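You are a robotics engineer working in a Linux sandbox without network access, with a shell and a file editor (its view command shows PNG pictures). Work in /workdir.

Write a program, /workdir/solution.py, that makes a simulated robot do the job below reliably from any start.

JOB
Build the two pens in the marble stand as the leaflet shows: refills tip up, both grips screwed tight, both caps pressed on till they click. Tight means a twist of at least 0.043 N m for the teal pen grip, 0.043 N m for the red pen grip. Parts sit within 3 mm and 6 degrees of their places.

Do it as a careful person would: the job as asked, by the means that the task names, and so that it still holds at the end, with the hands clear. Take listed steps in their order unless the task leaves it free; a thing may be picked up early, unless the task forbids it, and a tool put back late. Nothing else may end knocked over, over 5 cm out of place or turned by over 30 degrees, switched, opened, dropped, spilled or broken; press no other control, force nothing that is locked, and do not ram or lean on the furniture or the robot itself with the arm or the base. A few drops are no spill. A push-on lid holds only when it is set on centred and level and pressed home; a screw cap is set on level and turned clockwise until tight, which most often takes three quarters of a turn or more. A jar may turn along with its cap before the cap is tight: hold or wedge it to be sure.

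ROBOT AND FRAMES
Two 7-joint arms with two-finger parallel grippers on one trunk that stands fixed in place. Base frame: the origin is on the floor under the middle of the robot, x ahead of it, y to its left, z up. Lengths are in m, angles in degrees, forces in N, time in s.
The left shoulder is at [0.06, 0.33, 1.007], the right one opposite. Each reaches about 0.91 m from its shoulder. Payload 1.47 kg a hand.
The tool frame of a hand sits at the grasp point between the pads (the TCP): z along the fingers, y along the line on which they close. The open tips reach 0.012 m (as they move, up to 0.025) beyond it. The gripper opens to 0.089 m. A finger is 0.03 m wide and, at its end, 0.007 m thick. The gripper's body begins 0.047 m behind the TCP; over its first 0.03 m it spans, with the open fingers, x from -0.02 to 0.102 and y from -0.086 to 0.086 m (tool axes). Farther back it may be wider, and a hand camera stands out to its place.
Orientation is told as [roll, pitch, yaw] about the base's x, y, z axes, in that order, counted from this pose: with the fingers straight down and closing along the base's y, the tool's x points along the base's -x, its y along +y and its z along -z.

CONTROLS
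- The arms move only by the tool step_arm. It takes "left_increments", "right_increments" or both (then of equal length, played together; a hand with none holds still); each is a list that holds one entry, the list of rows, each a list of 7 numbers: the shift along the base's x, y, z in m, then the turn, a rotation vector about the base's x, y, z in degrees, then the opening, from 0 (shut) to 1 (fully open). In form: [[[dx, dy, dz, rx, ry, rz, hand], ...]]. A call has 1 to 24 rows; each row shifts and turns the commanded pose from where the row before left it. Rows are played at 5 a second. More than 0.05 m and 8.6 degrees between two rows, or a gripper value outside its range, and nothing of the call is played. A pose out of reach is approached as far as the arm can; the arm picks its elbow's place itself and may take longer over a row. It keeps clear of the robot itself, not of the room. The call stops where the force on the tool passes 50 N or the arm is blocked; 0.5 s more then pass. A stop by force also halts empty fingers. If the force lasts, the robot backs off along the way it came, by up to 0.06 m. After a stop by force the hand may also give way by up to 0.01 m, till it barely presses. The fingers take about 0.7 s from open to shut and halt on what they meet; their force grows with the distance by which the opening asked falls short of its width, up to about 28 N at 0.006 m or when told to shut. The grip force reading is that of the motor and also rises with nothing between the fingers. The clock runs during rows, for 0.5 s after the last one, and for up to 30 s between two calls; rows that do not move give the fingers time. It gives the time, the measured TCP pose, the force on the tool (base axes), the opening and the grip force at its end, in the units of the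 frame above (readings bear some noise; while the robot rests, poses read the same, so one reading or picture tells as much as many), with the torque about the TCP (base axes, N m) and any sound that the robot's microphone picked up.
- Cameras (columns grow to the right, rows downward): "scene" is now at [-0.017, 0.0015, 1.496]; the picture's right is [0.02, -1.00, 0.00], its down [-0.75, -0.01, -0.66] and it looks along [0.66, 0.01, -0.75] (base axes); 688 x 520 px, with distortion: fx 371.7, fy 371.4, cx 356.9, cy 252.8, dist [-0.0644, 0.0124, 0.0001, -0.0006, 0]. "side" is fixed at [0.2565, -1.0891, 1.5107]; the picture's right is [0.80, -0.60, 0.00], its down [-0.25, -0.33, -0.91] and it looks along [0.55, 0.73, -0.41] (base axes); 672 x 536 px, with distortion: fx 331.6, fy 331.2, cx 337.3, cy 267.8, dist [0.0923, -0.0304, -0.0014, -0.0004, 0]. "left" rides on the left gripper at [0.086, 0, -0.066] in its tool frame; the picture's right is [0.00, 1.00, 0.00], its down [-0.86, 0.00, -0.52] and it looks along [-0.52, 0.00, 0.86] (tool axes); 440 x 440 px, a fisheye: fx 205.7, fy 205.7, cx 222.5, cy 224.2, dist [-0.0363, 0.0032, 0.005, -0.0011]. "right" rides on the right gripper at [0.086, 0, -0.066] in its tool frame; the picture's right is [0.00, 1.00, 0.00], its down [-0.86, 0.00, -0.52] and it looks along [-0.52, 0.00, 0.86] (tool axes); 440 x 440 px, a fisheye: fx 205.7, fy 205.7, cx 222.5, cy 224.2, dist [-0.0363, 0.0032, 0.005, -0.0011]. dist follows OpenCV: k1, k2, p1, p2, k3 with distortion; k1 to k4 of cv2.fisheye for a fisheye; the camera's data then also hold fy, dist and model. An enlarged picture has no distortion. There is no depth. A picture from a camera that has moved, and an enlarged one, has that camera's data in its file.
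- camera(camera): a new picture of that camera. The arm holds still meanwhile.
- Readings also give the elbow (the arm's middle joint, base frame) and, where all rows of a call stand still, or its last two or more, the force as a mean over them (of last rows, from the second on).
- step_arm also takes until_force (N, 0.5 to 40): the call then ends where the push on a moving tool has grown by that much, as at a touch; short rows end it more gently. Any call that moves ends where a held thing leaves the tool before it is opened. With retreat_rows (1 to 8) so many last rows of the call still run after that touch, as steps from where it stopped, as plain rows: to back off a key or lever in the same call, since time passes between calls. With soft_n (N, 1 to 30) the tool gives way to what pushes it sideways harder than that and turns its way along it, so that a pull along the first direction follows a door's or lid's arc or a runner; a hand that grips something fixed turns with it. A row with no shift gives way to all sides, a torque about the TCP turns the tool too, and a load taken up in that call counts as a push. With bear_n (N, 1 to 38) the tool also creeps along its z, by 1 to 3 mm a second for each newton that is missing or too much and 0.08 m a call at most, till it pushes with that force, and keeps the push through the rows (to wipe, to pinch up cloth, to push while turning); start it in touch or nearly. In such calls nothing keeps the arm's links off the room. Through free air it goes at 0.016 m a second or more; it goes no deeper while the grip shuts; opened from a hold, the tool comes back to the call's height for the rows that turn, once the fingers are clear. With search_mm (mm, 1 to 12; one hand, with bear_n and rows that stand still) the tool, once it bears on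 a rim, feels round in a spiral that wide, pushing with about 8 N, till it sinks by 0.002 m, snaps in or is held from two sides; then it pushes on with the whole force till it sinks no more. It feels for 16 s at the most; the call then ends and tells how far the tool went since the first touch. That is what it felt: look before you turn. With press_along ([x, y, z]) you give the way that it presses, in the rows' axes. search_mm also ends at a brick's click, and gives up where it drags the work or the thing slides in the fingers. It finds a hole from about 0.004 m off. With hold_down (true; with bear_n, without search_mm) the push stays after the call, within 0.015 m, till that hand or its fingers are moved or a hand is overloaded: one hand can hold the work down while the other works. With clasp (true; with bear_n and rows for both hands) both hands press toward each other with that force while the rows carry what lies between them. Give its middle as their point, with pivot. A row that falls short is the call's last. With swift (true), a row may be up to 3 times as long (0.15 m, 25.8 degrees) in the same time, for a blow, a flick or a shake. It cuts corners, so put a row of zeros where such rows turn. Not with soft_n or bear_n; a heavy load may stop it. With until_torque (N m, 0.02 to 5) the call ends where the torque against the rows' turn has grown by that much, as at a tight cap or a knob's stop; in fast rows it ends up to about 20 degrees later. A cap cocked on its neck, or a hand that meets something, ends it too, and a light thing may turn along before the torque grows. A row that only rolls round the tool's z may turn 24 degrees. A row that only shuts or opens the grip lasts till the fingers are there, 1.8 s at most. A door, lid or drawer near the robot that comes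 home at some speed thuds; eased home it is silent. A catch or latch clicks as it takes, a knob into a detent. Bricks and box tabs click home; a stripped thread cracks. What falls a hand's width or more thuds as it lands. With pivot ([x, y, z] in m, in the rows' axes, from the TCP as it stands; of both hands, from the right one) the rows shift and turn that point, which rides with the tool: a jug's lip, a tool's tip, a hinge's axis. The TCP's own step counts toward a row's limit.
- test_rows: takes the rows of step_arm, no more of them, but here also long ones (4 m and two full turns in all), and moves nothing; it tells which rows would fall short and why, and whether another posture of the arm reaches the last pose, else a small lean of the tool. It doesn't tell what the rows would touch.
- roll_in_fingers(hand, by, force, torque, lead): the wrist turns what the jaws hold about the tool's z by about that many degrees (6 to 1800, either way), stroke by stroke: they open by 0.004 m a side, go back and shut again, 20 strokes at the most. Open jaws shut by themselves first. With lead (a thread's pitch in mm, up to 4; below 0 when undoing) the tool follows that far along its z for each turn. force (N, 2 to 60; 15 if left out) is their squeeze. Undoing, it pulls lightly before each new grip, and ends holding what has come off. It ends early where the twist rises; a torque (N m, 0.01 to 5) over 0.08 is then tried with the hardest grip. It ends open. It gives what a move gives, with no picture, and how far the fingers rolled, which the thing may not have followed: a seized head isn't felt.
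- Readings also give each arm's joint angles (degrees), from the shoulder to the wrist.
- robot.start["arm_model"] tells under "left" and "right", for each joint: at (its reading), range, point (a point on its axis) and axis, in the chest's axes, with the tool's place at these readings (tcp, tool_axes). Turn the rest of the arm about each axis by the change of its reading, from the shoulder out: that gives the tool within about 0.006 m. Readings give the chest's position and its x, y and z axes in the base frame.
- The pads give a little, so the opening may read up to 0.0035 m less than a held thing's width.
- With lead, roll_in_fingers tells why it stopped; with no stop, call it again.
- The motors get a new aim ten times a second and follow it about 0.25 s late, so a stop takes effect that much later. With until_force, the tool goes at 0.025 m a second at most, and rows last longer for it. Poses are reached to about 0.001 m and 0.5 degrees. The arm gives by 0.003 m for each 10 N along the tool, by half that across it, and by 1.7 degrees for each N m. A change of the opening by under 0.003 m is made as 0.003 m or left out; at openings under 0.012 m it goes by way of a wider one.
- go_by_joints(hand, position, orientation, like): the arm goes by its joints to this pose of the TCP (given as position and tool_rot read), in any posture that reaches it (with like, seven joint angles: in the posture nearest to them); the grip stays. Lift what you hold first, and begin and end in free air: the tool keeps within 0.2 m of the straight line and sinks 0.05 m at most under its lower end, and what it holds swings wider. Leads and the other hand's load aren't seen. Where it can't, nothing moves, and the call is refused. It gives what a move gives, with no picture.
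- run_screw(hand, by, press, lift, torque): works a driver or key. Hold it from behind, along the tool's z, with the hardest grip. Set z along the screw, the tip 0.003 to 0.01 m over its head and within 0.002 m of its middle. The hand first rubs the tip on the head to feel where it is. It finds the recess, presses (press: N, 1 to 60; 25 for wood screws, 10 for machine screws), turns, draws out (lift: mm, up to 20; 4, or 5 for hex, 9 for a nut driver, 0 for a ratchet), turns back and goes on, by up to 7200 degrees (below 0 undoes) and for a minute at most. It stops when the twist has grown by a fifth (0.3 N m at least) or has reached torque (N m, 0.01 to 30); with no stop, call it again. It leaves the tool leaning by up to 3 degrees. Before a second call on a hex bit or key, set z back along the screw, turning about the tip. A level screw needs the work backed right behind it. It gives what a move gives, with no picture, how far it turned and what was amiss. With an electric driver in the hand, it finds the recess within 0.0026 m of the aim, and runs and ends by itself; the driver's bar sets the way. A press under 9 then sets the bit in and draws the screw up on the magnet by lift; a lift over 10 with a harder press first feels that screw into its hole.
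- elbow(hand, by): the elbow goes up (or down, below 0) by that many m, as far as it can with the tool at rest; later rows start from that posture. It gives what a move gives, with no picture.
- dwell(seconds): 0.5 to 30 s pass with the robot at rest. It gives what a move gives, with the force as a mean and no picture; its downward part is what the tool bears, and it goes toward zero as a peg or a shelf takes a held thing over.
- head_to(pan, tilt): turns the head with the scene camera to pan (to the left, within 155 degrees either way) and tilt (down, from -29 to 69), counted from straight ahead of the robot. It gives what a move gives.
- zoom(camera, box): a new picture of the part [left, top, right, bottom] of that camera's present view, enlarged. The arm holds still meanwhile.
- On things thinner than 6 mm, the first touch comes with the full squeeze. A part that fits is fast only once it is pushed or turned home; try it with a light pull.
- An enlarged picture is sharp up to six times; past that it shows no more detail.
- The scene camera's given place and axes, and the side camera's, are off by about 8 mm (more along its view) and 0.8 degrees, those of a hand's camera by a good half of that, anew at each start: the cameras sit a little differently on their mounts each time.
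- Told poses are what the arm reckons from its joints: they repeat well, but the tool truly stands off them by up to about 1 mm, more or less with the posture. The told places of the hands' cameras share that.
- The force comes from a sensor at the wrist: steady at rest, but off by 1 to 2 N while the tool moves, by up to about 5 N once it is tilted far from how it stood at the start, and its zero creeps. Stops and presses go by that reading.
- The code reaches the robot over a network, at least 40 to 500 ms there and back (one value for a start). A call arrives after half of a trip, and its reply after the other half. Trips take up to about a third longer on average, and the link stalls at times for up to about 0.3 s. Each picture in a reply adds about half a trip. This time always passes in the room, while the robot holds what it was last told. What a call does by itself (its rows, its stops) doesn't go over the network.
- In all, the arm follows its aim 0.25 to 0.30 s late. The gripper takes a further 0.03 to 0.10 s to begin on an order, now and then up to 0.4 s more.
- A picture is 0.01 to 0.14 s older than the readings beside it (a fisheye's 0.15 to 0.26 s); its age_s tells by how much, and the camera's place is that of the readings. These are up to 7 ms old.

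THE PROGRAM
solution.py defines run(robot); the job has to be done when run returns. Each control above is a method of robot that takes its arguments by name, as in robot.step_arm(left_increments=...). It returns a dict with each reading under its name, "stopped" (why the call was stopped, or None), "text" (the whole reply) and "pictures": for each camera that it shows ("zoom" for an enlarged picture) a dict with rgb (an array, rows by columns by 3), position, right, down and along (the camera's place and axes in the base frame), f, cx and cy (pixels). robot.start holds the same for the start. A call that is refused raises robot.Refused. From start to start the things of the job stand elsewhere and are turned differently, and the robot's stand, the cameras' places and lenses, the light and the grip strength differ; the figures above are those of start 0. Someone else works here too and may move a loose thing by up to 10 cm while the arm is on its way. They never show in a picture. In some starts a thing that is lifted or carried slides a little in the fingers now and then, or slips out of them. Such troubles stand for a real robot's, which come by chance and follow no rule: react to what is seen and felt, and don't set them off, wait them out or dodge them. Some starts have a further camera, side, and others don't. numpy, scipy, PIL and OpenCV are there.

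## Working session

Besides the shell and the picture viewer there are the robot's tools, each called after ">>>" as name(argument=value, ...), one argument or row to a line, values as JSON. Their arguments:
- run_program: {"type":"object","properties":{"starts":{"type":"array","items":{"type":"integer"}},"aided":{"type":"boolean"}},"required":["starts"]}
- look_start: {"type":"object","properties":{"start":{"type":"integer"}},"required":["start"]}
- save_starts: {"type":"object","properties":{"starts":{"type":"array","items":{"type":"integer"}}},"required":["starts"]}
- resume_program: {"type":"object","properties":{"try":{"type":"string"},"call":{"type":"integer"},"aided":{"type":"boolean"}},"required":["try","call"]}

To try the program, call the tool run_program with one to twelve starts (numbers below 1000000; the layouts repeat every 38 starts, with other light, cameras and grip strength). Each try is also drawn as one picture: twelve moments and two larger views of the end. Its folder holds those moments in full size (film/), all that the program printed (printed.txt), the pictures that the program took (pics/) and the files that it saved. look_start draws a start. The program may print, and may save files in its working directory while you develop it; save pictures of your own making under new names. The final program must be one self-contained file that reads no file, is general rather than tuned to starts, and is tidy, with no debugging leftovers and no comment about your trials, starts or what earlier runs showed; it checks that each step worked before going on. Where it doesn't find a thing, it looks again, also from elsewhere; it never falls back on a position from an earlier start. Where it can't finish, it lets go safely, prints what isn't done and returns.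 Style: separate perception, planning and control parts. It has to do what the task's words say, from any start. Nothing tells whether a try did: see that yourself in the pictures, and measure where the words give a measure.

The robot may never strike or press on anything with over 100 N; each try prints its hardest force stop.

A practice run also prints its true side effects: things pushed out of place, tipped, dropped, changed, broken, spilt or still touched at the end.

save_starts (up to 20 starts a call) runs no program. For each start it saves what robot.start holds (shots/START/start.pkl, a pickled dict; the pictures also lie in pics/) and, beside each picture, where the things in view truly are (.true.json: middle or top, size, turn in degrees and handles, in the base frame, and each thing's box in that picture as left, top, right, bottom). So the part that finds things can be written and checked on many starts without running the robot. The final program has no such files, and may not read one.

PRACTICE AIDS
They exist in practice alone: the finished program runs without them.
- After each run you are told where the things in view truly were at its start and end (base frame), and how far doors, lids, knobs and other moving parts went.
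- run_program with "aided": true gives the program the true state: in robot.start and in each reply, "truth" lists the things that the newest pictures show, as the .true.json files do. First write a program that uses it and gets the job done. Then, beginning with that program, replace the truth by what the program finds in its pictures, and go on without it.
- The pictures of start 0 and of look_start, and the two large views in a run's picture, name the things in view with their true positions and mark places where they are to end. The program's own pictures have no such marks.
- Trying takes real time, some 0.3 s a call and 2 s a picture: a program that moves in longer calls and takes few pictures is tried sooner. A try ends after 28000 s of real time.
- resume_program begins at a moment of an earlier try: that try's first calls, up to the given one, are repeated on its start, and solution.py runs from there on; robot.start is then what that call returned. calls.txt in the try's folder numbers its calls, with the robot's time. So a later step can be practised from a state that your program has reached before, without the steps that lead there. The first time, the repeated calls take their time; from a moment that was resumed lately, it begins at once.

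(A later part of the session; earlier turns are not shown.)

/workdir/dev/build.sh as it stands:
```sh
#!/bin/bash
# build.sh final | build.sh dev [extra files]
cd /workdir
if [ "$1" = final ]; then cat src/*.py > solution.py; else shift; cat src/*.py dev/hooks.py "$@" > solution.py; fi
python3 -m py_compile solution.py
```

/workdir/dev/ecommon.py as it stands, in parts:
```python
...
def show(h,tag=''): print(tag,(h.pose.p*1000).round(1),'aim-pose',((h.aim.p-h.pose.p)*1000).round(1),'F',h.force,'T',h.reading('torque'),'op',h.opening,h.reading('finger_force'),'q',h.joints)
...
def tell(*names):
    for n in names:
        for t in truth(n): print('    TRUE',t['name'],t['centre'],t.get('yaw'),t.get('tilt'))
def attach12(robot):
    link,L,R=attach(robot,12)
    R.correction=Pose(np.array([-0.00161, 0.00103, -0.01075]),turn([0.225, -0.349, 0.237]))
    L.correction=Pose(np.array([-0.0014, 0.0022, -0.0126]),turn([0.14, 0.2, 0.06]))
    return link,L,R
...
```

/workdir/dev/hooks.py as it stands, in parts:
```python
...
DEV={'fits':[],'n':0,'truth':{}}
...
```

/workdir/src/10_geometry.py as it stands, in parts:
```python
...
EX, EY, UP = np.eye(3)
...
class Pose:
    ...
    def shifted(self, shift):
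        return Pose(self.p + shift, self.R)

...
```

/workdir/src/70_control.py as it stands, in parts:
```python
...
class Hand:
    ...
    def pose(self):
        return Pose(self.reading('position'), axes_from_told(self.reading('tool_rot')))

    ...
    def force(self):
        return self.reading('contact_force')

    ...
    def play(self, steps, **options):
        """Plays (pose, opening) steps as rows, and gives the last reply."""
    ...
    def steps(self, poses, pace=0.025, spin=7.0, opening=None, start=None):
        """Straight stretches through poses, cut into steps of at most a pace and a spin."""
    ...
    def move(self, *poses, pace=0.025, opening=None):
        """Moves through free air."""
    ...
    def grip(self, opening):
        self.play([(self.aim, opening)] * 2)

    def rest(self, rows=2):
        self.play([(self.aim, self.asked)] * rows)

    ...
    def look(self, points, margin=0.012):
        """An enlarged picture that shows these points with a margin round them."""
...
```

```bash
cd /workdir; cat src/50_kinematics.py src/70_control.py
```

```text
# ======================================================================================
# Planning: the arms' reach and postures
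# ======================================================================================

class ArmModel:
    """Kinematics of one arm, from the model that the robot tells."""

    def __init__(self, start, side):
        model = start['arm_model'][side]
        chest = Pose(np.array(start['chest position'], float), np.array(start['chest axes'], float).T)
        self.zero = np.array(model['at'])
        self.limits = np.array(model['range'])
        self.points = chest(model['point'])
        self.axes = unit(np.array(model['axis']) @ chest.R.T)
        self.tool = chest @ Pose(np.array(model['tcp']), np.array(model['tool_axes']).T)
        self.shoulder = self.points[1]
        self.span = (np.linalg.norm(self.points[3] - self.points[1])
                     + np.linalg.norm(self.points[5] - self.points[3]))
        wrist = self.tool.inverse(self.points[5])
        self.wrist_back, self.wrist_offset = -wrist[2], np.hypot(*wrist[:2])

    def spare_reach(self, tool):
        """By how much the arm is short of full stretch at a tool pose."""
        shoulder = tool.inverse(self.shoulder)
        return self.span - np.hypot(shoulder[2] + self.wrist_back, np.hypot(*shoulder[:2]) - self.wrist_offset)

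    def bearing(self, point):
        return heading(point - self.shoulder)

    def forward(self, joints):
        """The tool's pose, its Jacobian and the joints' points."""
        moved, axes, points = Pose(np.zeros(3)), [], []
        for axis, point, rotation in zip(self.axes, self.points, turn(self.axes * (joints - self.zero)[:, None])):
            axes.append(moved.R @ axis)
            points.append(moved(point))
            moved = moved @ Pose(point - rotation @ point, rotation)
        tool, axes, points = moved @ self.tool, np.array(axes), np.array(points)
        return tool, np.vstack([np.cross(axes, tool.p - points).T, axes.T]), points

    def posture(self, tool, seed=None):
        """Joint angles for a tool pose with the elbow up and the wrist unwound, or None."""
        easy = np.array([self.bearing(tool.p) * self.axes[0, 2], 10, 0, 100, 0, 40, 0])
        joints = easy.copy() if seed is None else np.array(seed, float)
        slack = np.array([0.3, 0, 0.5, 0, 1.5, 0, 0.3])
        for step in range(70):
            pose, jacobian, _ = self.forward(joints)
            miss = np.r_[tool.p - pose.p, 0.3 * np.radians(turn_vector(tool.R @ pose.R.T))]
            if step > 40 and np.linalg.norm(miss) < 1e-4:
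                return joints
            jacobian[3:] *= 0.3
            inverse = jacobian.T @ np.linalg.inv(jacobian @ jacobian.T + 1e-4 * np.eye(6))
            change = inverse @ miss
            if step < 40:
                change -= (np.eye(7) - inverse @ jacobian) @ (0.5 * slack * np.radians(joints - easy))
            change *= min(1.0, 0.3 / max(abs(change).max(), 1e-9))
            joints = np.clip(joints + np.degrees(change), self.limits[:, 0] + 5, self.limits[:, 1] - 5)
        return None


# ======================================================================================
# Control: one hand with its camera
# ======================================================================================

class Link:
    """The robot and its latest readings."""

    def __init__(self, robot):
        self.robot = robot
        self.readings = robot.start

    def call(self, control, **arguments):
        try:
            reply = getattr(self.robot, control)(**arguments)
        except self.robot.Refused as refusal:
            raise Trouble(f'{control} was refused: {refusal}') from refusal
        if 'left_position' in reply:
            self.readings = reply
        return reply


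class Hand:
    """Moves one arm and takes pictures with its camera. `aim` mirrors the commanded pose."""

    def __init__(self, link, side):
        self.link, self.side = link, side
        self.model = ArmModel(link.readings, side)
        self.lens = link.readings['pictures'][side]
        self.correction = Pose(np.zeros(3))
        self.aim = self.pose
        self.asked = self.opening

    def reading(self, name):
        return np.array(self.link.readings[f'{self.side}_{name}'], float)

    @property
    def pose(self):
        return Pose(self.reading('position'), axes_from_told(self.reading('tool_rot')))

    @property
    def opening(self):
        return float(self.reading('opening'))

    @property
    def force(self):
        return self.reading('contact_force')

    @property
    def joints(self):
        return self.reading('joint angles')

    @property
    def mount(self):
        return CAMERA_MOUNT @ self.correction

    def play(self, steps, **options):
        """Plays (pose, opening) steps as rows, and gives the last reply."""
        reply = None
        for first in range(0, len(steps), 24):
            rows, line = [], [self.aim] + [pose for pose, _ in steps[first:first + 24]]
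            for pose, opening in steps[first:first + 24]:
                rows.append([*map(float, pose.p - self.aim.p), *map(float, turn_vector(pose.R @ self.aim.R.T)),
                             float(np.clip(opening / FULL_OPENING, 0, 1))])
                self.aim, self.asked = pose, opening
            reply = self.link.call('step_arm', **{f'{self.side}_increments': [rows]}, **options)
            if 'bear_n' in options:
                self.aim = self.pose
            elif reply['stopped']:
                self.aim = self.nearest_on(line)
            if reply['stopped']:
                break
        return reply

    def nearest_on(self, line):
        """The pose along a line of poses that lies nearest to the tool."""
        poses = [a.toward(b, share) for a, b in zip(line[:-1], line[1:]) for share in np.linspace(0, 1, 11)]
        return min(poses, key=lambda pose: np.hypot(*(np.array(pose.gap(self.pose)) * [1, 0.001])))

    def steps(self, poses, pace=0.025, spin=7.0, opening=None, start=None):
        """Straight stretches through poses, cut into steps of at most a pace and a spin."""
        steps, last = [], start or self.aim
        for pose in poses:
            distance, angle = last.gap(pose)
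            count = int(np.ceil(max(distance / pace, angle / spin, 1e-6)))
            steps += [(last.toward(pose, (k + 1) / count), self.asked if opening is None else opening)
                      for k in range(count)]
            last = pose
        return steps

    def move(self, *poses, pace=0.025, opening=None):
        """Moves through free air."""
        steps = self.steps(poses, pace, opening=opening)
        reply = self.play(steps + steps[-1:])
        distance, angle = self.pose.gap(poses[-1])
        if reply['stopped'] or distance > 0.005 or angle > 2.5:
            self.aim = self.pose
            raise Trouble(f"the {self.side} hand did not arrive: {reply['stopped'] or 'it fell short'}")

    def settle(self, goal, tolerance=0.00025, tries=6):
        """Nudges the tool until it reads within a level tolerance of the goal."""
        for _ in range(tries):
            miss = goal.p - self.pose.p
            if np.hypot(*miss[:2]) < tolerance and abs(miss[2]) < 0.0008:
                return
            self.play([(self.aim.shifted(miss * [0.8, 0.8, 0.6]), self.asked)] * 2)

    def feel(self, goal, force, pace=0.002):
        """Moves toward a pose until it is there or meets a force; tells whether it met one."""
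        return bool(self.play(self.steps([goal], pace), until_force=force)['stopped'])

    def grip(self, opening):
        self.play([(self.aim, opening)] * 2)

    def rest(self, rows=2):
        self.play([(self.aim, self.asked)] * rows)

    def swing_to(self, pose, joints):
        """Goes to a pose by the joints, to take up a new posture."""
        self.link.call('go_by_joints', hand=self.side, position=pose.p.tolist(),
                       orientation=told_from_axes(pose.R), like=[float(q) for q in joints])
        self.aim = self.pose

    def fisheye_pixels(self, points):
        local = (self.pose @ self.mount).inverse(points)
        off_axis = np.hypot(local[:, 0], local[:, 1]) + 1e-9
        angle = np.arctan2(off_axis, local[:, 2])
        bent = angle * (1 + sum(k * angle ** (2 * n + 2) for n, k in enumerate(self.lens['dist'])))
        return np.array([self.lens['cx'], self.lens['cy']]) + local[:, :2] * (self.lens['f'] * bent / off_axis)[:, None]

    def look(self, points, margin=0.012):
        """An enlarged picture that shows these points with a margin round them."""
        points = np.atleast_2d(points)
        pixels = self.fisheye_pixels(np.vstack([points + margin * d for d in np.vstack([np.eye(3), -np.eye(3)])]))
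        size = np.array(self.lens['rgb'].shape[1::-1])
        half = float(np.clip(np.ptp(pixels, axis=0).max() / 2, 34, 130))
        middle = np.clip((pixels.min(axis=0) + pixels.max(axis=0)) / 2, half, size - half)
        box = [int(round(v)) for v in (*(middle - half), *(middle + half))]
        picture = self.link.call('zoom', camera=self.side, box=box)['pictures']['zoom']
        axes = Rotation.from_matrix(np.array([picture['right'], picture['down'], picture['along']]).T).as_matrix()
        camera = Pose(np.array(picture['position']), axes).toward(self.pose @ CAMERA_MOUNT, 0.5)
        return View(picture, camera @ self.correction, camera @ CAMERA_MOUNT.inverse, self.opening)
```

```bash
cd /workdir; cat dev/ecommon.py dev/hooks.py dev/e13.py dev/e11.py dev/e10.py
```

```text
def travel(hand,pose):
    q=hand.model.posture(pose); assert q is not None
    hand.swing_to(pose,q)
def home(hand):
    travel(hand,Pose(np.array([0.42,0.38 if hand.side=='left' else -0.38,1.03]),tool_axes(0,20)))
def held_at(point,axes,g): return Pose(np.array(point)-axes@np.array(g),axes)
def calibrate(hand,holes):
    mid=np.mean(holes,axis=0); b=hand.model.bearing(mid); fits=[[],[]]
    for az,tilt,off in [(0,30,[-.01,0,.08]),(45,30,[-.01,0,.08]),(0,55,[-.02,0,.10]),(-45,30,[-.01,0,.08]),(0,10,[-.04,0,.08])]:
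        travel(hand,Pose(mid+off,tool_axes(b*.5+az,tilt)))
        v=hand.look(holes,0.025)
        for k in (0,1):
            g=upright(holes[k]); f=_fit_shape([v],SOCKET,g,shifts(0.008)+[Freedom(unit(g.p-v.camera.p),0.015,0.02),Freedom(UP,0,5,g.p)])
            if f.quality>0.7: fits[k].append(f)
    c,pl,sc=calibrate_camera(fits); hand.correction=c
    print('cal',c.p.round(5).tolist(),turn_vector(c.R).round(3).tolist(),np.round(pl,5).tolist(),sc,list(map(len,fits)))
    return pl
def in_hand(tool,pivot,span=0.003,tspan=4):
    return [Freedom(tool.R[:,1],tspan,5,pivot),Freedom(unit(np.cross(tool.R[:,1],UP)),span,0.003),Freedom(UP,0,0.002),Freedom(tool.R[:,1],0.001,0.001)]
def show(h,tag=''): print(tag,(h.pose.p*1000).round(1),'aim-pose',((h.aim.p-h.pose.p)*1000).round(1),'F',h.force,'T',h.reading('torque'),'op',h.opening,h.reading('finger_force'),'q',h.joints)
def attach(robot,s):
    import pickle
    st=pickle.load(open('/workdir/shots/%d/start.pkl'%s,'rb'))
    link=Link(robot); now=dict(robot.start); m=dict(st); m.update({k:v for k,v in now.items() if k!='pictures'}); link.readings=m
    L,R=Hand(link,'left'),Hand(link,'right')
    return link,L,R
def truth(name): return [t for t in DEV['truth'] if name in t['name']]
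def tell(*names):
    for n in names:
        for t in truth(n): print('    TRUE',t['name'],t['centre'],t.get('yaw'),t.get('tilt'))
def attach12(robot):
    link,L,R=attach(robot,12)
    R.correction=Pose(np.array([-0.00161, 0.00103, -0.01075]),turn([0.225, -0.349, 0.237]))
    L.correction=Pose(np.array([-0.0014, 0.0022, -0.0126]),turn([0.14, 0.2, 0.06]))
    return link,L,R
HOLES=np.array([[.62,.08,.78],[.62,-.01,.78]])
def rise(h,z=0.96,opening=None): h.move(h.aim.shifted(UP*max(0,z-h.aim.p[2])),opening=opening)
def travel(hand,pose,q=None,depth=0):
    m=hand.model
    if q is None: q=m.posture(pose)
    assert q is not None
    q0=hand.joints
    P=np.array([m.forward(q0+(q-q0)*s)[0].p for s in np.linspace(0,1,11)])
    dev=np.linalg.norm(P-np.linspace(P[0],P[-1],11),axis=1).max()
    if dev>0.04 and depth<3:
        qm=(q0+q)/2; mid=Pose((P[0]+P[-1])/2,m.forward(qm)[0].R)
        qm=m.posture(mid,qm); print('   via',dev.round(3),qm.round())
        travel(hand,mid,qm,depth+1); travel(hand,pose,q,depth+1)
    else: hand.swing_to(pose,q)
def travel(hand,pose):
    m=hand.model; q=m.posture(pose); q0=hand.joints; a=hand.aim
    way=[Pose(a.p+s*(pose.p-a.p),m.forward(q0+(q-q0)*s)[0].R) for s in np.linspace(0,1,9)[1:-1]]
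    hand.move(*way,pose,pace=0.04); print('   travel want',q.round().astype(int),'got',hand.joints.round().astype(int))

# ---- development hooks (never part of the final file) ----
import pickle, atexit
DEV={'fits':[],'n':0,'truth':{}}
_fit_shape=fit_shape
def _shape_name(shape):
    return next((k for k,v in globals().items() if v is shape and k.isupper()),'shape')
def fit_shape(views,shape,guess,freedoms,solids=()):
    fit=_fit_shape(views,shape,guess,freedoms,solids)
    DEV['n']+=1
    for j,view in enumerate(views):
        im=(255*(view.rgb/255)**0.7).astype('u1')
        pts,n=visible_edges(view,shape,fit.pose,solids)
        if len(pts):
            px,found=match_edges(view,pts,n,2.0)
            for u,f in zip(view.project(pts),found): cv2.circle(im,(int(round(u[0])),int(round(u[1]))),0,(0,255,0) if f else (255,0,255),-1)
        cv2.putText(im,'%s %.2f'%(_shape_name(shape),fit.quality),(5,30),0,0.5,(255,255,0))
        cv2.imwrite('fit%03d_%d.jpg'%(DEV['n'],j),im[...,::-1],[cv2.IMWRITE_JPEG_QUALITY,88])
    print('  fit%03d'%DEV['n'],_shape_name(shape),'q%.2f'%fit.quality,(fit.pose.p*1000).round(1),'d',((fit.pose.p-guess.p)*1000).round(1),'ax',np.degrees(fit.pose.axis[:2]).round(1),'yaw %.1f'%fit.pose.yaw,[v.tag for v in views])
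    return fit
_look=Hand.look
def _look2(self,points,margin=0.012):
    v=_look(self,points,margin); v.tag=DEV.get('calls',0)
    np.savez('view%03d.npz'%v.tag,f=v.f,c=v.centre,cp=v.camera.p,cR=v.camera.R,tp=v.tool.p,tR=v.tool.R,op=v.opening,side=self.side)
    return v
Hand.look=_look2
_call=Link.call
def _call2(self,control,**a):
    r=_call(self,control,**a); DEV['calls']=DEV.get('calls',0)+1
    if r.get('truth'): DEV['truth']=r['truth']
    extra={k:v for k,v in r.items() if k not in('text','pictures','truth','clock','taken') and not k.startswith(('left','right','chest','head','stopped in')) and v}
    if 'stopped' in extra: extra['stopped']=extra['stopped'][:90]
    if control!='zoom' and (extra or DEV.get('verbose')):
        s='left' if ('left_increments' in a or a.get('hand')=='left') else 'right'
        print('   call',DEV['calls'],control,{k:v for k,v in a.items() if 'incr' not in k and k not in('like','position','orientation')},r.get(s+'_position'),'F',r.get(s+'_contact_force'),'T',r.get(s+'_torque'),'op',r.get(s+'_opening'),r.get(s+'_finger_force'),extra)
    return r
Link.call=_call2
def run(robot):
    link,L,R=attach12(robot); h=L; h.asked=0
    DEV['verbose']=1
    for k in range(8):
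        r=h.play(h.steps([h.aim.shifted(-UP*0.012)],0.001),until_force=5); tell('teal pen cap'); print(r['text'][:0],(h.aim.p-h.pose.p).round(4))
        if h.force[2]>38: break
    print(r['text'])
    h.move(h.pose.shifted(UP*0.0)); 
    h.grip(0.036); tell('teal pen cap','teal pen barrel')
    v=h.look([[.62,.08,.87]],0.025)
def run(robot):
    link,L,R=attach12(robot); h=L; h.asked=0
    d=level(-146.8); c=np.array([0.5498,0.1043,0.9829])
    held=h.pose.inverse@Pose(c,np.array([np.cross(np.cross(d,UP),d),np.cross(d,UP),d]).T)
    v=h.look([(h.pose@held).at(0.024)],0.03)
    f=fit_shape([v],CAP,v.tool@held,shifts(0.003)+[Freedom(UP,0,0.001),Freedom(UP,3,3,v.tool.p)])
    held=v.tool.inverse@f.pose
    hole=HOLES[0]
    A=tool_axes(h.model.bearing(hole),90); Rm=swing(A@held.axis,UP); A=Rm@A
    T=Pose(np.array([.6203,.0795,.888])-A@held.p,A)
    travel(h,T.shifted(UP*0.05)); show(h,'over'); h.move(T); tell('teal pen cap')
    g=h.pose@held
    v=h.look([g.p,g.at(0.048),[.62,.08,.84]],0.015)
    f=fit_shape([v],CAP,v.tool@held,shifts(0.003)+[Freedom(UP,0,0.001)])
    DEV['verbose']=1
    met=h.feel(h.aim.shifted(-UP*0.05),3,pace=0.002); show(h,'feel %s'%met); print('mouth',(h.pose@held).p); tell('teal pen cap')
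    v=h.look([g.p,g.at(0.048),[.62,.08,.84]],0.015)
    h.grip(0.04); tell('teal pen cap')
    h.move(h.aim.shifted(UP*0.06)); 
    travel(h,Pose(np.array([.615,.08,.94]),tool_axes(-20,30)))
    v=h.look([[.62,.08,.87]],0.025); tell('teal pen cap')
    h.move(h.aim.shifted(-UP*0.0))
def run(robot):
    link,L,R=attach12(robot); h=R
    axis=np.array([0.6203,0.0808,0.88]); h.asked=0
    h.play([(h.aim.turned(turn(UP*5),axis),0)]*3); tell('teal pen barrel','teal pen grip')
    h.grip(0.022); tell('teal pen barrel')
    h.move(h.aim.shifted(UP*0.04)); v=h.look([[.62,.08,.86]],0.025)
    f=fit_shape([v],GRIP,upright([.62,.0805,.837]),shifts(0.002)+[Freedom(UP,0.003,0.003)])
    rise(h,1.0)
    # look at the red cap
    h.grip(0.06)
    c=np.array([0.534,-0.205,0.76])
    for az,t in ((0,10),(60,30)):
        travel(h,Pose(c+UP*0.08-level(az)*0.02,tool_axes(az,t))); h.look([c],0.03)
    home(h)
    h=L; h.grip(0.036)
    c=np.array([0.532,0.09,0.7485]); d=level(-147)
    A=tool_axes(-147,0)
    T=Pose(c+UP*0.2,A); q=h.model.posture(T); print(q)
    travel(h,T); h.move(Pose(c+UP*0.06,A)); show(h)
    v=h.look([c],0.03)
    g=Pose(c-d*0.024,np.array([np.cross(np.cross(d,UP),d),np.cross(d,UP),d]).T)
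    f=fit_shape([v],CAP,g,shifts(0.004)+[Freedom(UP,5,5,c)])
    g=f.pose
    T=Pose(np.r_[g.at(0.027)[:2],0.74+tip_reach(0.017)+0.0015],tool_axes(heading(g.axis),0))
    h.move(T,pace=0.01); h.settle(T,0.0005); show(h,'at'); tell('teal pen cap')
    h.grip(0); show(h,'shut'); tell('teal pen cap')
    held=h.pose.inverse@g
    h.move(h.aim.shifted(UP*0.02),pace=0.005); rise(h,1.0); tell('teal pen cap')
    v=h.look([(h.pose@held).at(0.024)],0.03)
    f=fit_shape([v],CAP,v.tool@held,shifts(0.003)+[Freedom(UP,0,0.001),Freedom(UP,3,3,v.tool.p)])
    held=v.tool.inverse@f.pose
    hole=HOLES[0]
    A=tool_axes(h.model.bearing(hole),90); Rm=swing(A@held.axis,UP); A=Rm@A
    T=Pose(np.array([.6203,.0795,.888])-A@held.p,A)
    travel(h,T.shifted(UP*0.05)); show(h,'over'); h.move(T); tell('teal pen cap')
    g=h.pose@held
    v=h.look([g.p,g.at(0.048),[.62,.08,.84]],0.015)
    f=fit_shape([v],CAP,v.tool@held,shifts(0.003)+[Freedom(UP,0,0.001)])
    DEV['verbose']=1
    met=h.feel(h.aim.shifted(-UP*0.05),3,pace=0.002); show(h,'feel %s'%met); print('mouth',(h.pose@held).p); tell('teal pen cap')
    v=h.look([g.p,g.at(0.048),[.62,.08,.84]],0.015)
    h.grip(0.04); tell('teal pen cap')
    h.move(h.aim.shifted(UP*0.06)); 
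    travel(h,Pose(np.array([.615,.08,.94]),tool_axes(-20,30)))
    v=h.look([[.62,.08,.87]],0.025); tell('teal pen cap')
```

```bash
cd /workdir; cat dev/e5.py dev/e6.py dev/e7.py dev/e8.py dev/e9.py dev/e12.py dev/devlib.py dev/lay.py truthlib.py; python3 dev/lay.py
```

```text
def run(robot):
    link=Link(robot); L,R=Hand(link,'left'),Hand(link,'right')
    home(L); home(R)
    H=np.array([[.62,.08,.78],[.62,-.01,.78]])
    calibrate(R,H); home(R)
    holes=calibrate(L,H)
    for B,hole in (([0.552,0.181,0.746],holes[0]),([0.558,0.233,0.746],holes[1])):
        g=upright(B,-6); G=[-0.003,0,0.012]
        A=tool_axes(-6,30)
        L.move(L.aim.shifted(UP*(0.96-L.aim.p[2])),opening=0.04)
        travel(L,held_at(g.at(0.084+0.11),A,G))
        L.move(held_at(g.at(0.084+0.035),A,G))
        v=L.look(g.at(0.09),0.015)
        f=fit_shape([v],BARREL_TOP,g,shifts(0.005)+[Freedom(UP,0,0.002),Freedom(UP,8,8,g.p)])
        g=upright(np.r_[f.pose.p[:2],0.746],f.pose.yaw)
        A=tool_axes(g.yaw,30); T=held_at(g.at(0.084),A,G)
        L.move(T,pace=0.01); L.settle(T,0.0004); show(L,'at grasp')
        L.grip(0); show(L,'shut')
        held=L.pose.inverse@g
        L.move(T.shifted(UP*0.03),pace=0.005); show(L,'up')
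        L.move(T.shifted(UP*0.14))
        goal=upright(hole+UP*0.012,0)
        travel(L,(goal@held.inverse).shifted(UP*0.08))
        L.move(goal@held.inverse); show(L,'above')
        for it in range(2):
            g=L.pose@held
            v=L.look([g.p,g.at(0.096),hole],0.015)
            g=v.tool@held
            f=fit_shape([v],BARREL,g,in_hand(v.tool,g.at(0.084))+[Freedom(UP,0,2,g.p),Freedom(unit(np.cross(v.tool.R[:,1],UP)),0,0.5,g.at(0.084))])
            held=v.tool.inverse@f.pose; print('held',(held.p*1000).round(1),held.axis.round(3))
            s=fit_shape([v],SOCKET,upright(hole),shifts(0.002)+[Freedom(UP,0,1,hole)],[(BARREL,f.pose)])
            T=upright(s.pose.p+UP*0.002,0)@held.inverse
            L.move(T); L.settle(T); show(L,'aligned')
        met=L.feel(L.aim.shifted(-UP*0.006),3,pace=0.001); show(L,'feel %s'%met)
        if met:
            r=L.play([(L.aim,L.asked)]*3,bear_n=8,search_mm=3,press_along=[0,0,-1]); show(L,'search'); print(r['text'][-400:])
        met=L.feel(L.aim.shifted(-UP*0.04),8,pace=0.002); show(L,'feel %s'%met); print('foot',(L.pose@held).p)
        L.rest(); show(L)
        L.grip(0.035); show(L,'open')
        g=L.pose@held
        L.move(L.aim.shifted(UP*0.035))
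        v=L.look(g.at(0.09),0.015)
        f=fit_shape([v],BARREL_TOP,g,shifts(0.003)+[Freedom(UP,0.003,0.003),Freedom(UP,3,3,g.p)])
        L.move(L.aim.shifted(UP*0.08))
    home(L)
def run(robot):
    link,L,R=attach12(robot)
    for h,P,hole,tilt in ((L,[0.416,0.007,0.74],HOLES[0],15),(R,[0.594,-0.081,0.74],HOLES[1],30)):
        g=upright(P); az=h.model.bearing(g.p) if h is L else 0
        A=tool_axes(az,tilt); op=0.030
        def at(g,z): return held_at(g.p-level(az)*0.003+UP*z,A,[-0.016,0,tip_reach(0.018)])
        h.grip(op)
        travel(h,at(g,0.18)); h.move(at(g,0.025))
        v=h.look(g.at(0.004),0.018)
        f=fit_shape([v],RING,g,shifts(0.005)+[Freedom(UP,0,0.002)])
        g=upright(np.r_[f.pose.p[:2],0.74])
        h.move(at(g,0.004),pace=0.008); h.settle(at(g,0.004),0.0004)
        met=h.feel(at(g,-0.004),3,pace=0.001); show(h,'touch %s'%met); print('corner',h.pose([-0.016,0,tip_reach(op)]))
        T=h.aim.shifted(UP*0.0012); h.move(T); show(h,'off'); print('corner',h.pose([-0.016,0,tip_reach(op)]))
        h.grip(0); show(h,'shut'); tell('ring')
        held=h.pose.inverse@g
        h.move(h.aim.shifted(UP*0.02),pace=0.005); show(h,'up')
        rise(h)
        az2=h.model.bearing(hole); dz=turn(UP*(az2-az))
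        barrel=upright(hole-UP*0.032)
        goal=Pose(barrel.at(0.100)-level(az2)*0.025,dz)
        travel(h,(goal@held.inverse).shifted(UP*0.08)); h.move(goal@held.inverse)
        v=h.look([goal.p,barrel.at(0.096)],0.014)
        g=v.tool@held
        f=fit_shape([v],RING,g,shifts(0.003)+[Freedom(UP,0,0.001)]+leans(g.at(0.004),2))
        f=fit_shape([v],RING,g,shifts(0.003)+[Freedom(UP,0,0.0003)])
        held=v.tool.inverse@f.pose
        s=fit_shape([v],BARREL_TOP,barrel,shifts(0.003)+[Freedom(UP,0,0.001),Freedom(UP,0,2,barrel.p)],[(RING,f.pose)])
        T=Pose(np.r_[s.pose.p[:2],barrel.p[2]+0.099],dz)@held.inverse
        h.move(T,pace=0.01); h.settle(T); show(h,'aligned')
        v=h.look([barrel.at(0.1)],0.014)
        f=fit_shape([v],RING,v.tool@held,shifts(0.001)+[Freedom(UP,0,0.0003)])
        met=h.feel(h.aim.shifted(-UP*0.016),3,pace=0.001); show(h,'feel %s'%met); print('foot',(h.pose@held).p)
        v=h.look([barrel.at(0.09)],0.014); tell('ring','barrel')
        h.grip(0.03); show(h,'open')
        h.move(h.aim.shifted(UP*0.02),pace=0.01)
        v=h.look([barrel.at(0.09)],0.014); tell('ring','barrel')
        f=fit_shape([v],RING,upright(barrel.at(0.088)),shifts(0.002)+[Freedom(UP,0.002,0.003)])
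        rise(h); home(h)
def run(robot):
    link,L,R=attach12(robot); h=L
    for P,hole,tilt in (([0.497,0.187,0.746],HOLES[1],30),([0.503,0.239,0.746],HOLES[0],30)):
        g=upright(P); az=-6
        A=tool_axes(az,tilt); op=0.024
        def at(g,z): return held_at(g.p-level(az)*0.003+UP*z,A,[-0.016,0,tip_reach(0.006)])
        h.grip(op)
        travel(h,at(g,0.2)); h.move(at(g,0.135))
        v=h.look([g.at(0.126),g.at(0.05)],0.014)
        f=fit_shape([v],REFILL,g,shifts(0.005)+[Freedom(UP,0,0.001)]+leans(g.at(0.01),1.5))
        g=f.pose; g=Pose(np.r_[g.p[:2],0.746],g.R)
        top=upright(g.at(0.095)-UP*0.095)
        h.move(at(top,0.088),pace=0.012); h.settle(at(top,0.088),0.0004)
        v=h.look([g.at(0.126),g.at(0.05)],0.014)
        f=fit_shape([v],REFILL,g,shifts(0.002)+[Freedom(UP,0,0.001)]+leans(g.at(0.01),1.5))
        h.grip(0); show(h,'shut'); tell('refill')
        held=h.pose.inverse@g
        h.move(h.aim.shifted(UP*0.03),pace=0.005); show(h,'up')
        rise(h,1.0)
        az2=h.model.bearing(hole); dz=turn(UP*(az2-az))
        barrel=upright(hole-UP*0.032)
        goal=Pose(barrel.at(0.102)-level(az2)*0.016,dz)
        travel(h,(goal@held.inverse).shifted(UP*0.03)); h.move(goal@held.inverse)
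        for it in range(2):
            g=h.pose@held
            v=h.look([g.p,g.at(0.126),barrel.at(0.096)],0.016)
            v2=h.look([g.p,barrel.at(0.096)],0.016)
            g=v.tool@held
            f=fit_shape([v2,v],REFILL,g,in_hand(v.tool,g.at(0.095))+[Freedom(unit(np.cross(v.tool.R[:,1],UP)),1,1,g.at(0.095))])
            held=v.tool.inverse@f.pose; tell('refill'); print('centre',f.pose.at(0.063))
            if it==0: s=fit_shape([v2],BARREL_TOP,barrel,shifts(0.003)+[Freedom(UP,0,0.001)],[(REFILL,f.pose),(RING,upright(barrel.at(0.088)))])
            T=Pose(np.r_[s.pose.p[:2],barrel.p[2]+0.099],dz)@held.inverse
            h.move(T,pace=0.01); h.settle(T); show(h,'aligned')
        met=h.feel(h.aim.shifted(-UP*0.016),2,pace=0.001); show(h,'feel %s'%met); print('foot',(h.pose@held).p)
        if not met:
            met=h.feel(h.aim.shifted(-UP*0.08),3,pace=0.004); show(h,'feel %s'%met); print('foot',(h.pose@held).p,'corner',h.pose([-0.016,0,tip_reach(0.006)]))
        v=h.look([barrel.at(0.11)],0.024); tell('refill')
        h.grip(0.024); show(h,'open')
        h.move(h.aim.shifted(UP*0.035),pace=0.01)
        v=h.look([barrel.at(0.11)],0.024); tell('refill')
        f=fit_shape([v],REFILL,upright(barrel.at(0.005)),shifts(0.002)+[Freedom(UP,0.004,0.004)],[(BARREL,barrel)])
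        rise(h,1.0)
    home(h)
def run(robot):
    link,L,R=attach12(robot); h=R
    for P,hole,tilt in (([0.448,0.245,0.761],HOLES[0],30),):
        g=upright(P); az=50
        A=tool_axes(az,tilt); op=0.028
        def at(g,z): return held_at(g.p-level(az)*0.003+UP*z,A,[-0.016,0,tip_reach(0.012)])
        h.grip(op)
        travel(h,at(g,0.17)); h.move(at(g,0.05))
        v=h.look([g.at(0.038),g.at(0.0)],0.016)
        f=fit_shape([v],GRIP,g,shifts(0.005)+[Freedom(UP,0,0.001)])
        g=upright(np.r_[f.pose.p[:2],0.761])
        h.move(at(g,0.011),pace=0.012); h.settle(at(g,0.011),0.0004)
        v=h.look([g.at(0.038),g.at(0.0)],0.016)
        f=fit_shape([v],GRIP,g,shifts(0.002)+[Freedom(UP,0,0.001)])
        h.grip(0); show(h,'shut'); tell('teal pen grip')
        held=h.pose.inverse@g
        h.move(h.aim.shifted(UP*0.02),pace=0.005); show(h,'up')
        rise(h,1.0)
        az2=h.model.bearing(hole)+25; dz=turn(UP*(az2-az))
        barrel=upright(hole-UP*0.032)
        goal=Pose(barrel.at(0.136)-level(az2)*0.020,dz)
        travel(h,(goal@held.inverse).shifted(UP*0.03)); h.move(goal@held.inverse)
        g=h.pose@held
        v=h.look([g.p,g.at(0.038),barrel.at(0.096)],0.016)
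        g=v.tool@held
        f=fit_shape([v],GRIP,g,shifts(0.002)+[Freedom(UP,0,0.0003),Freedom(v.tool.R[:,1],2,2,g.at(0.02))])
        tell('teal pen grip'); print('centre',f.pose.at(0.019))
        f=fit_shape([v],GRIP,g,shifts(0.002)+[Freedom(UP,0,0.0003)])
        held=v.tool.inverse@f.pose
        s=fit_shape([v],RING,upright(barrel.at(0.088)),shifts(0.003)+[Freedom(UP,0,0.0005)],[(GRIP,f.pose)])
        s=fit_shape([v],BARREL_TOP,barrel,shifts(0.003)+[Freedom(UP,0,0.0005)],[(GRIP,f.pose),(RING,s.pose),(REFILL,upright(barrel.at(0.005)))])
        T=Pose(np.r_[s.pose.p[:2],barrel.p[2]+0.134],dz)@held.inverse
        h.move(T,pace=0.01); h.settle(T); show(h,'aligned'); tell('teal pen grip')
        met=h.feel(h.aim.shifted(-UP*0.05),3,pace=0.002); show(h,'feel %s'%met); print('foot',(h.pose@held).p); tell('teal pen grip','refill')
        v=h.look([barrel.at(0.11)],0.024)
        h.rest(4); show(h,'rest')
        axis=(h.aim@held).p
        for k in range(7):
            r=h.play([(h.aim.turned(turn(-UP*5*j),axis).shifted(-UP*0.00005*j),h.asked) for j in (1,2,2,2,2)]); show(h,'turn %d'%(10*k+10)); tell('teal pen grip')
        print(r['text'])
def run(robot):
    link,L,R=attach12(robot); h=R
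    axis=np.array([0.6203,0.0808,0.88]); h.asked=0
    total=70
    for s in range(16):
        h.grip(0.022); r=h.play([(h.aim,h.asked)]*4); print('  open T',h.reading('torque'),h.force)
        az=h.model.bearing(axis)+40
        T=held_at(axis-level(az)*0.003,tool_axes(az,30),[-0.016,0,tip_reach(0.012)]); T=Pose(np.r_[T.p[:2],0.8805],T.R)
        h.move(T); h.settle(T); print('  back T',h.reading('torque'),h.force)
        h.grip(0)
        for k in range(4):
            r=h.play([(h.aim.turned(turn(-UP*5*j),axis).shifted(-UP*0.00001*j),h.asked) for j in (1,2,3,4,4,4)]); total+=20
            t=truth('teal pen grip')[0]; b=truth('teal pen barrel')[0]
            print('turn',total,'z %.1f'%(h.pose.p[2]*1000),'op',h.opening,'F',h.force,'T',h.reading('torque'),t['centre'],t['yaw'],b['yaw'],r.get('sound'))
def run(robot):
    link,L,R=attach12(robot); h=L; h.asked=0; m=h.model
    show(h); print(h.reading('tool_rot'), m.forward(h.joints)[0].gap(h.pose))
    q0=h.joints; P0=h.pose
    def test(T):
        d=T.p-h.aim.p; r=turn_vector(T.R@h.aim.R.T)
        print('   TEST',robot.test_rows(left_increments=[[[*map(float,d),*map(float,r),0.0]]])['text'][:420].replace('\n',' | '))
    for q in ([38,13,-9,143,13,-43,-38],[38,13,-9,143,13,-43,0],[38,13,-9,135,13,-43,-38],[38,13,-9,143,0,-43,-38],[38,13,-9,143,13,-20,-38],[38,13,-9,143,13,-43,-74],[38,13,-9,143,13,-43,38]):
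        q=np.array(q,float); T=m.forward(q)[0]; test(T)
        try:
            h.swing_to(T,q); print('ok',T.p.round(3),q,h.joints.round()); h.swing_to(P0,q0)
        except Trouble as e: print('refused',T.p.round(3),q,np.round(told_from_axes(T.R)))
import glob,pickle,sys
src=''.join(open(f).read() for f in sorted(glob.glob('/workdir/src/*.py')))
exec(compile(src,'all_src','exec'),globals())
def overlay(view,fit,shape,solids=(),scale=1,gamma=0.7,text=None):
    im=(255*(view.rgb/255)**gamma).astype('u1')
    im=cv2.resize(im,None,fx=scale,fy=scale)
    pts,n=visible_edges(view,shape,fit.pose,solids)
    if len(pts):
        px,found=match_edges(view,pts,n,2.0)
        for u,f in zip((view.project(pts)+.5)*scale-.5,found): cv2.circle(im,(int(round(u[0])),int(round(u[1]))),0 if scale==1 else 1,(0,255,0) if f else (255,0,255),-1)
    cv2.putText(im,text or '%.2f'%fit.quality,(5,15),0,0.5,(255,255,0))
    return im
def sheet(ims,cols=3,out='/workdir/pics/m.png'):
    h=max(i.shape[0] for i in ims); w=max(i.shape[1] for i in ims)
    W=np.zeros((h*(-(-len(ims)//cols)),w*cols,3),'u1')
    for k,i in enumerate(ims): W[k//cols*h:k//cols*h+i.shape[0],k%cols*w:k%cols*w+i.shape[1]]=i
    cv2.imwrite(out,W[...,::-1])
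def xview(e,corr=None):
    pic=e['pic']; h=e['h']
    tool=Pose(np.array(e['read'][h+'_position']),axes_from_told(e['read'][h+'_tool_rot']))
    U,_,V=np.linalg.svd(np.array([pic['right'],pic['down'],pic['along']]).T)
    cam=Pose(np.array(pic['position']),U@V).toward(tool@CAMERA_MOUNT,0.5)
    return View(pic,cam if corr is None else cam@corr,tool,e['read'][h+'_opening'])
import sys; sys.path.insert(0,'/workdir')
from truthlib import *
for s in range(38):
    T=things(s); st=start(s)
    def g(n): return [t for t in T if t['name']==n]
    o='%2d '%s
    for n,sh in (('marble pen stand','S'),('barrel rack','K'),('peg board','P'),('teal pen cap','tc'),('red pen cap','rc'),('brass ring','r')):
        for t in g(n): o+='%s(%d,%d%s%s) '%(sh,t['centre'][0]*1000,t['centre'][1]*1000,(',z%d'%(t['centre'][2]*1000)) if sh in('tc','rc','r') and t['centre'][2]>0.7485 else '',(',y%d'%t['yaw']+(',t%d'%t['tilt'] if sh in('tc','rc') and t['tilt']!=90 else '')) if sh in('K','tc','rc') else '')
    print(o, 'chest',np.round(st['chest position'],3).tolist() if abs(st['chest position'][2]-1.007)>0.002 else '')
import json,pickle,glob
import numpy as np
def things(s):
    th={}
    for f in glob.glob(f'/workdir/shots/{s}/pics/*.true.json'):
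        for t in json.load(open(f))['things']:
            th[(t['name'],tuple(t['centre']))]=t
    return list(th.values())
def start(s):
    return pickle.load(open(f'/workdir/shots/{s}/start.pkl','rb'))
 0 K(587,196,y-74) tc(568,54,y-172) rc(548,-78,y-82) r(533,-129) r(572,-35)  chest 
 1 K(602,239,y-79) tc(555,-43,y-65) rc(699,-96,z756,y19,t70) r(612,29) r(531,35)  chest 
 2 S(670,-15) K(568,190,y-71) P(620,-200) tc(600,43,y-169) rc(475,39,y-155) r(463,-203) r(543,-106)  chest 
 3 S(720,-115) K(697,119,y-103) tc(669,-247,y104) rc(576,-107,y38) r(558,-230) r(631,-112)  chest 
 4 K(688,122,y-75) P(720,-250) tc(583,-108,y39) rc(678,-12,y146) r(600,-294) r(642,-155)  chest 
 5 S(620,85) K(545,289,y-58) P(570,-100) tc(616,-182,y-21) rc(479,44,y-59) r(474,-75) r(478,133)  chest 
 6 K(683,195,y-89) P(635,-81) tc(610,-216,y144) rc(634,-108,z761,y71)  chest 
 7 S(670,-15) K(578,185,y-78) P(620,-200) tc(463,-50,y-147) rc(560,-52,y-117) r(476,-171) r(560,4)  chest 
 8 S(720,-15) K(628,163,y-76) P(737,-218) tc(809,-269,y-33) rc(558,-178,y3) r(512,-226) r(639,-120)  chest 
 9 S(720,-115) K(632,109,y-91) P(621,-295) tc(596,-288,z760,y87) rc(564,-215,y-2) r(711,-289) r(638,-81)  chest 
10 S(670,-65) K(599,124,y-122) tc(556,-159,y70) rc(569,-205,z754,y108,t73) r(501,-86) r(483,-241)  chest 
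11 S(670,-15) K(633,208,y-98) P(554,-196) tc(612,-137,z749,y48) rc(536,-28,y-49) r(528,118) r(560,33)  chest 
12 S(620,35) K(500,213,y-96) P(577,-172) tc(532,90,y-57) rc(534,-205,z760,y62) r(594,-81) r(416,7)  chest 
13 K(581,244,y-65) P(507,-85) tc(460,-52,z760,y106) rc(541,125,y-99) r(793,-180) r(603,-170)  chest 
14 S(620,-65) K(593,148,y-123) P(534,-253) tc(510,-163,y46) rc(615,-267,z750,y-34) r(429,-19) r(542,-326)  chest 
15 S(770,35) K(660,238,y-72) P(720,-150) tc(682,47,y-109) rc(628,-112,y56) r(660,96) r(602,64)  chest 
16 S(670,35) K(620,250,y-120) P(650,-132) tc(533,143,y86) rc(528,70,y-54) r(660,-144,z756) r(516,-88)  chest 
17 S(670,-115) K(644,95,y-114) tc(493,-222,y-122) rc(486,-39,y-22) r(590,-303) r(687,-322,z756)  chest 
18 S(770,85) K(645,281,y-117) P(720,-100) tc(663,106,y-170) rc(698,-27,y68) r(611,132) r(573,-20)  chest 
19 S(770,85) P(720,-100) tc(685,98,y-173) rc(652,42,y94) r(579,-33) r(607,-76)  chest 
20 S(770,35) P(744,-142) tc(630,-83,y-117) rc(646,6,y-150) r(692,-153,z756) r(600,112)  chest 
21 S(720,-15) P(588,-99) tc(566,-76,z760,y165) rc(541,68,y-152) r(625,38) r(527,-203)  chest 
22 S(670,85) K(604,268,y-61) P(620,-100) tc(535,14,y129) rc(505,56,y139) r(487,123) r(716,-160)  chest 
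23 K(583,171,y-86) P(670,-200) tc(558,-17,y-2) rc(747,-198,y5) r(621,-67) r(516,-154)  chest 
24 S(670,-65) K(583,123,y-98) P(620,-250) tc(532,-164,y-54) rc(548,-68,y-49) r(581,7) r(493,19)  chest 
25 S(720,35) K(676,210,y-79) P(584,-115) tc(606,52,y28) rc(503,-57,y47) r(688,-191) r(545,-17)  chest 
26 S(670,-65) K(635,164,y-101) tc(599,-151,y35) rc(693,-320,y90) r(706,-261) r(537,55)  chest 
27 S(670,35) K(594,204,y-101) P(536,-82) tc(536,-176,y34) rc(505,76,y57) r(645,-125) r(543,-120,z756)  chest 
28 S(670,35) K(567,223,y-113) P(605,-152) tc(701,-80,y154) rc(569,-67,y-87) r(541,41) r(519,-38)  chest 
29 K(672,149,y-69) tc(657,-192,y9) rc(635,16,y-2) r(783,-181) r(699,-189)  chest 
30 S(620,35) K(570,240,y-56) P(570,-150) tc(683,-202,y41) rc(570,-75,y35) r(474,35) r(407,28)  chest 
31 S(720,-65) K(610,128,y-78) P(670,-250) tc(717,-179,y67) rc(597,-231,z754,y128,t75) r(551,-158)  chest 
32 S(620,-15) K(509,179,y-120) P(587,-214) tc(538,-263,z760,y138) rc(427,35,y-129) r(494,-53) r(493,-101)  chest 
33 S(720,35) K(665,212,y-87) P(670,-150) tc(630,-32,y-134) rc(581,-104,y3) r(606,54) r(577,-144)  chest 
34 S(720,85) K(696,298,y-90) P(670,-100) tc(537,40,y90) rc(520,186,y-9) r(523,-112) r(626,-183)  chest 
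35 S(720,-15) K(674,209,y-97) P(670,-200) tc(744,-183,y-176) rc(551,11,y-72) r(595,123) r(532,-149)  chest 
36 S(620,35) K(559,248,y-71) P(556,-139) tc(642,-178,z749,y19) rc(468,-44,y-85) r(472,32)  chest 
37 S(720,-65) K(625,136,y-109) P(696,-232) tc(748,-297,y99) rc(518,-47,y64) r(565,-295) r(517,-142)  chest 
```

View /workdir/start0/pics/000_scene.png

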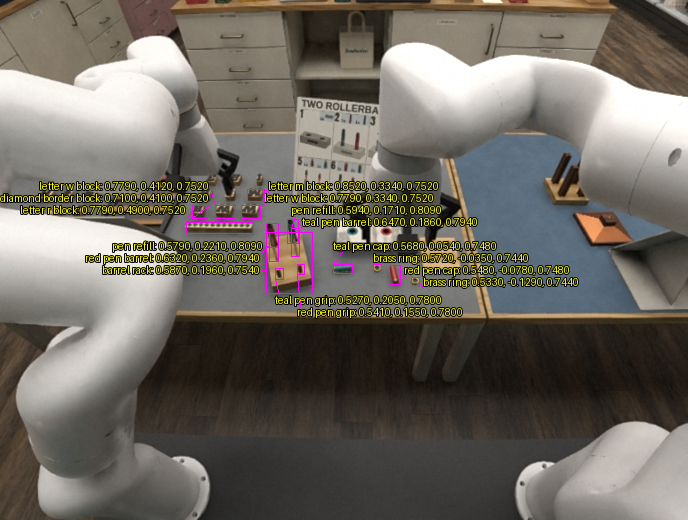

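```bash
cd /workdir; cat runs/021_start12/printed.txt; ls runs/021_start12 runs/021_start12/*/; nproc; free -g
```

```text
   call 1 step_arm {'until_force': 5} [0.6184, 0.0787, 0.8938] F [1.0, 0.1, 1.1] T [0.01, 0.17, 0.05] op 0.0189 27.6 {'stopped': 'stopped in row 6 (left hand): the force on the tool changed by as much as was asked; the c'}
    TRUE teal pen cap [0.621, 0.079, 0.872] 168.0 0
 [-0.0003  0.001   0.    ]
   call 2 step_arm {'until_force': 5} [0.6185, 0.0787, 0.8938] F [0.8, 0.0, 1.5] T [0.02, 0.16, 0.05] op 0.0189 28.6 {'stopped': 'stopped in row 7 (left hand): the force on the tool changed by as much as was asked; the c'}
    TRUE teal pen cap [0.621, 0.079, 0.872] 168.0 0
 [-0.0004  0.001   0.    ]
   call 3 step_arm {'until_force': 5} [0.6186, 0.0789, 0.8938] F [0.8, -0.2, 1.2] T [0.03, 0.14, 0.07] op 0.0189 28.4 {'stopped': 'stopped in row 7 (left hand): the force on the tool changed by as much as was asked; the c'}
    TRUE teal pen cap [0.621, 0.079, 0.872] 168.0 0
 [-0.0005  0.0008  0.    ]
   call 4 step_arm {'until_force': 5} [0.6183, 0.0787, 0.8938] F [0.9, -0.1, 1.5] T [0.04, 0.16, 0.06] op 0.0189 27.8 {'stopped': 'stopped in row 7 (left hand): the force on the tool changed by as much as was asked; the c'}
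    TRUE teal pen cap [0.621, 0.079, 0.872] 168.0 1
 [-0.0002  0.001   0.    ]
   call 5 step_arm {'until_force': 5} [0.6183, 0.0787, 0.8938] F [1.1, -0.1, 1.5] T [0.03, 0.17, 0.06] op 0.0189 27.8 {'stopped': 'stopped in row 6 (left hand): the force on the tool changed by as much as was asked; the c'}
    TRUE teal pen cap [0.621, 0.079, 0.872] 168.0 0
 [-0.0002  0.001   0.    ]
   call 6 step_arm {'until_force': 5} [0.6184, 0.0787, 0.8938] F [1.1, -0.2, 1.6] T [0.06, 0.18, 0.06] op 0.0189 28.2 {'stopped': 'stopped in row 6 (left hand): the force on the tool changed by as much as was asked; the c'}
    TRUE teal pen cap [0.621, 0.079, 0.872] 168.0 0
 [-0.0003  0.001   0.    ]
   call 7 step_arm {'until_force': 5} [0.6184, 0.0787, 0.8938] F [1.0, -0.1, 1.7] T [0.04, 0.17, 0.06] op 0.0189 27.9 {'stopped': 'stopped in row 7 (left hand): the force on the tool changed by as much as was asked; the c'}
    TRUE teal pen cap [0.621, 0.079, 0.872] 168.0 1
 [-0.0003  0.001   0.    ]
   call 8 step_arm {'until_force': 5} [0.6183, 0.0787, 0.8938] F [1.1, 0.0, 1.6] T [0.05, 0.16, 0.06] op 0.0189 27.8 {'stopped': 'stopped in row 7 (left hand): the force on the tool changed by as much as was asked; the c'}
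    TRUE teal pen cap [0.621, 0.079, 0.872] 168.0 0
 [-0.0002  0.001   0.    ]
clock: 734.2
left_position: [0.6183, 0.0787, 0.8938]
left_tool_rot: [0.7, 30.1, -169.4]
left_contact_force: [1.1, 0.0, 1.6]
left_torque: [0.05, 0.16, 0.06]
left_opening: 0.0189
left_finger_force: 27.8
left_joint angles: [28.0, 19.0, -0.9, 113.4, -38.5, 28.0, 68.9]
left_elbow: [0.1889, 0.2629, 1.267]
right_position: [0.4202, -0.3799, 1.0302]
right_tool_rot: [-0.1, 20.0, -179.9]
right_contact_force: [0.1, -0.5, -0.1]
right_torque: [0.08, 0.01, 0.0]
right_opening: 0.0602
right_finger_force: 0.0
right_joint angles: [-5.1, -38.5, -3.8, 146.5, 0.8, 52.1, -9.0]
right_elbow: [-0.081, -0.3211, 1.2689]
left joints allow a turn about the tool's z of: [250.0, -170.0]
chest position: [-0.0, 0.0001, 1.0069]
chest axes: [[1.0, 0.0, 0.0], [0.0, 1.0, 0.0], [0.0, 0.0, 1.0]]
head pan, tilt: [4.1, 52.8]
stopped in row 7 (left hand): the force on the tool changed by as much as was asked; the commanded pose now lies on the row's line, as far along as the tool got
   call 9 step_arm {} [0.6184, 0.0786, 0.8939] F [1.1, 0.0, 1.3] T [0.03, 0.17, 0.05] op 0.0189 28.0 {}
   call 10 step_arm {} [0.6182, 0.0779, 0.8933] F [1.1, -0.2, 0.2] T [0.02, 0.15, 0.05] op 0.0355 0.0 {}
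    TRUE teal pen cap [0.62, 0.081, 0.872] 166.0 0
    TRUE teal pen barrel [0.62, 0.08, 0.796] -90.0 0
runs/021_start12:
calls.txt
film
film.png
pics
printed.txt
solution.py
view011.npz

runs/021_start12/film/:
00_711s.png
01_711s.png
02_711s.png
03_711s.png
04_711s.png
05_711s.png
06_737s.png
07_737s.png
08_737s.png
09_737s.png
10_737s.png
11_737s.png

runs/021_start12/pics/:
555_zoom.json
555_zoom.png
2
               total        used        free      shared  buff/cache   available
Mem:               3           0           3           0           0           3
Swap:              0           0           0
```

```bash
cd /workdir; cat > dev/e13.py <<'EOF'
def run(robot):
    link,L,R=attach12(robot); h=L; h.asked=0
    DEV['verbose']=1
    show(h,'start')
    for k in range(12):
        r=h.play(h.steps([h.aim.shifted(-UP*0.003)],0.001)+[(h.aim.shifted(-UP*0.003),0)]*2); show(h,'push'); tell('teal pen cap')
        if h.force[2]>40 or r.get('sound'): break
    print(r['text'])
    h.rest(); show(h,'rest'); tell('teal pen cap')
    h.move(h.pose.shifted(UP*0.0)); show(h,'relaxed'); 
    h.grip(0.036); tell('teal pen cap','teal pen barrel')
    v=h.look([[.62,.08,.87]],0.035)
EOF
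dev/build.sh dev dev/ecommon.py dev/e13.py
```

```text
(no output)
```

>>> resume_program(
  try="020",
  call=481,
  aided=true,
)

```text
refused: try: one of 010_start12, 011_start12, 012_start12, 013_start12, 014_start12, 015_start12, 016_start12, 017_start12, 018_start12, 019_start12, 020_start12, 021_start12
```

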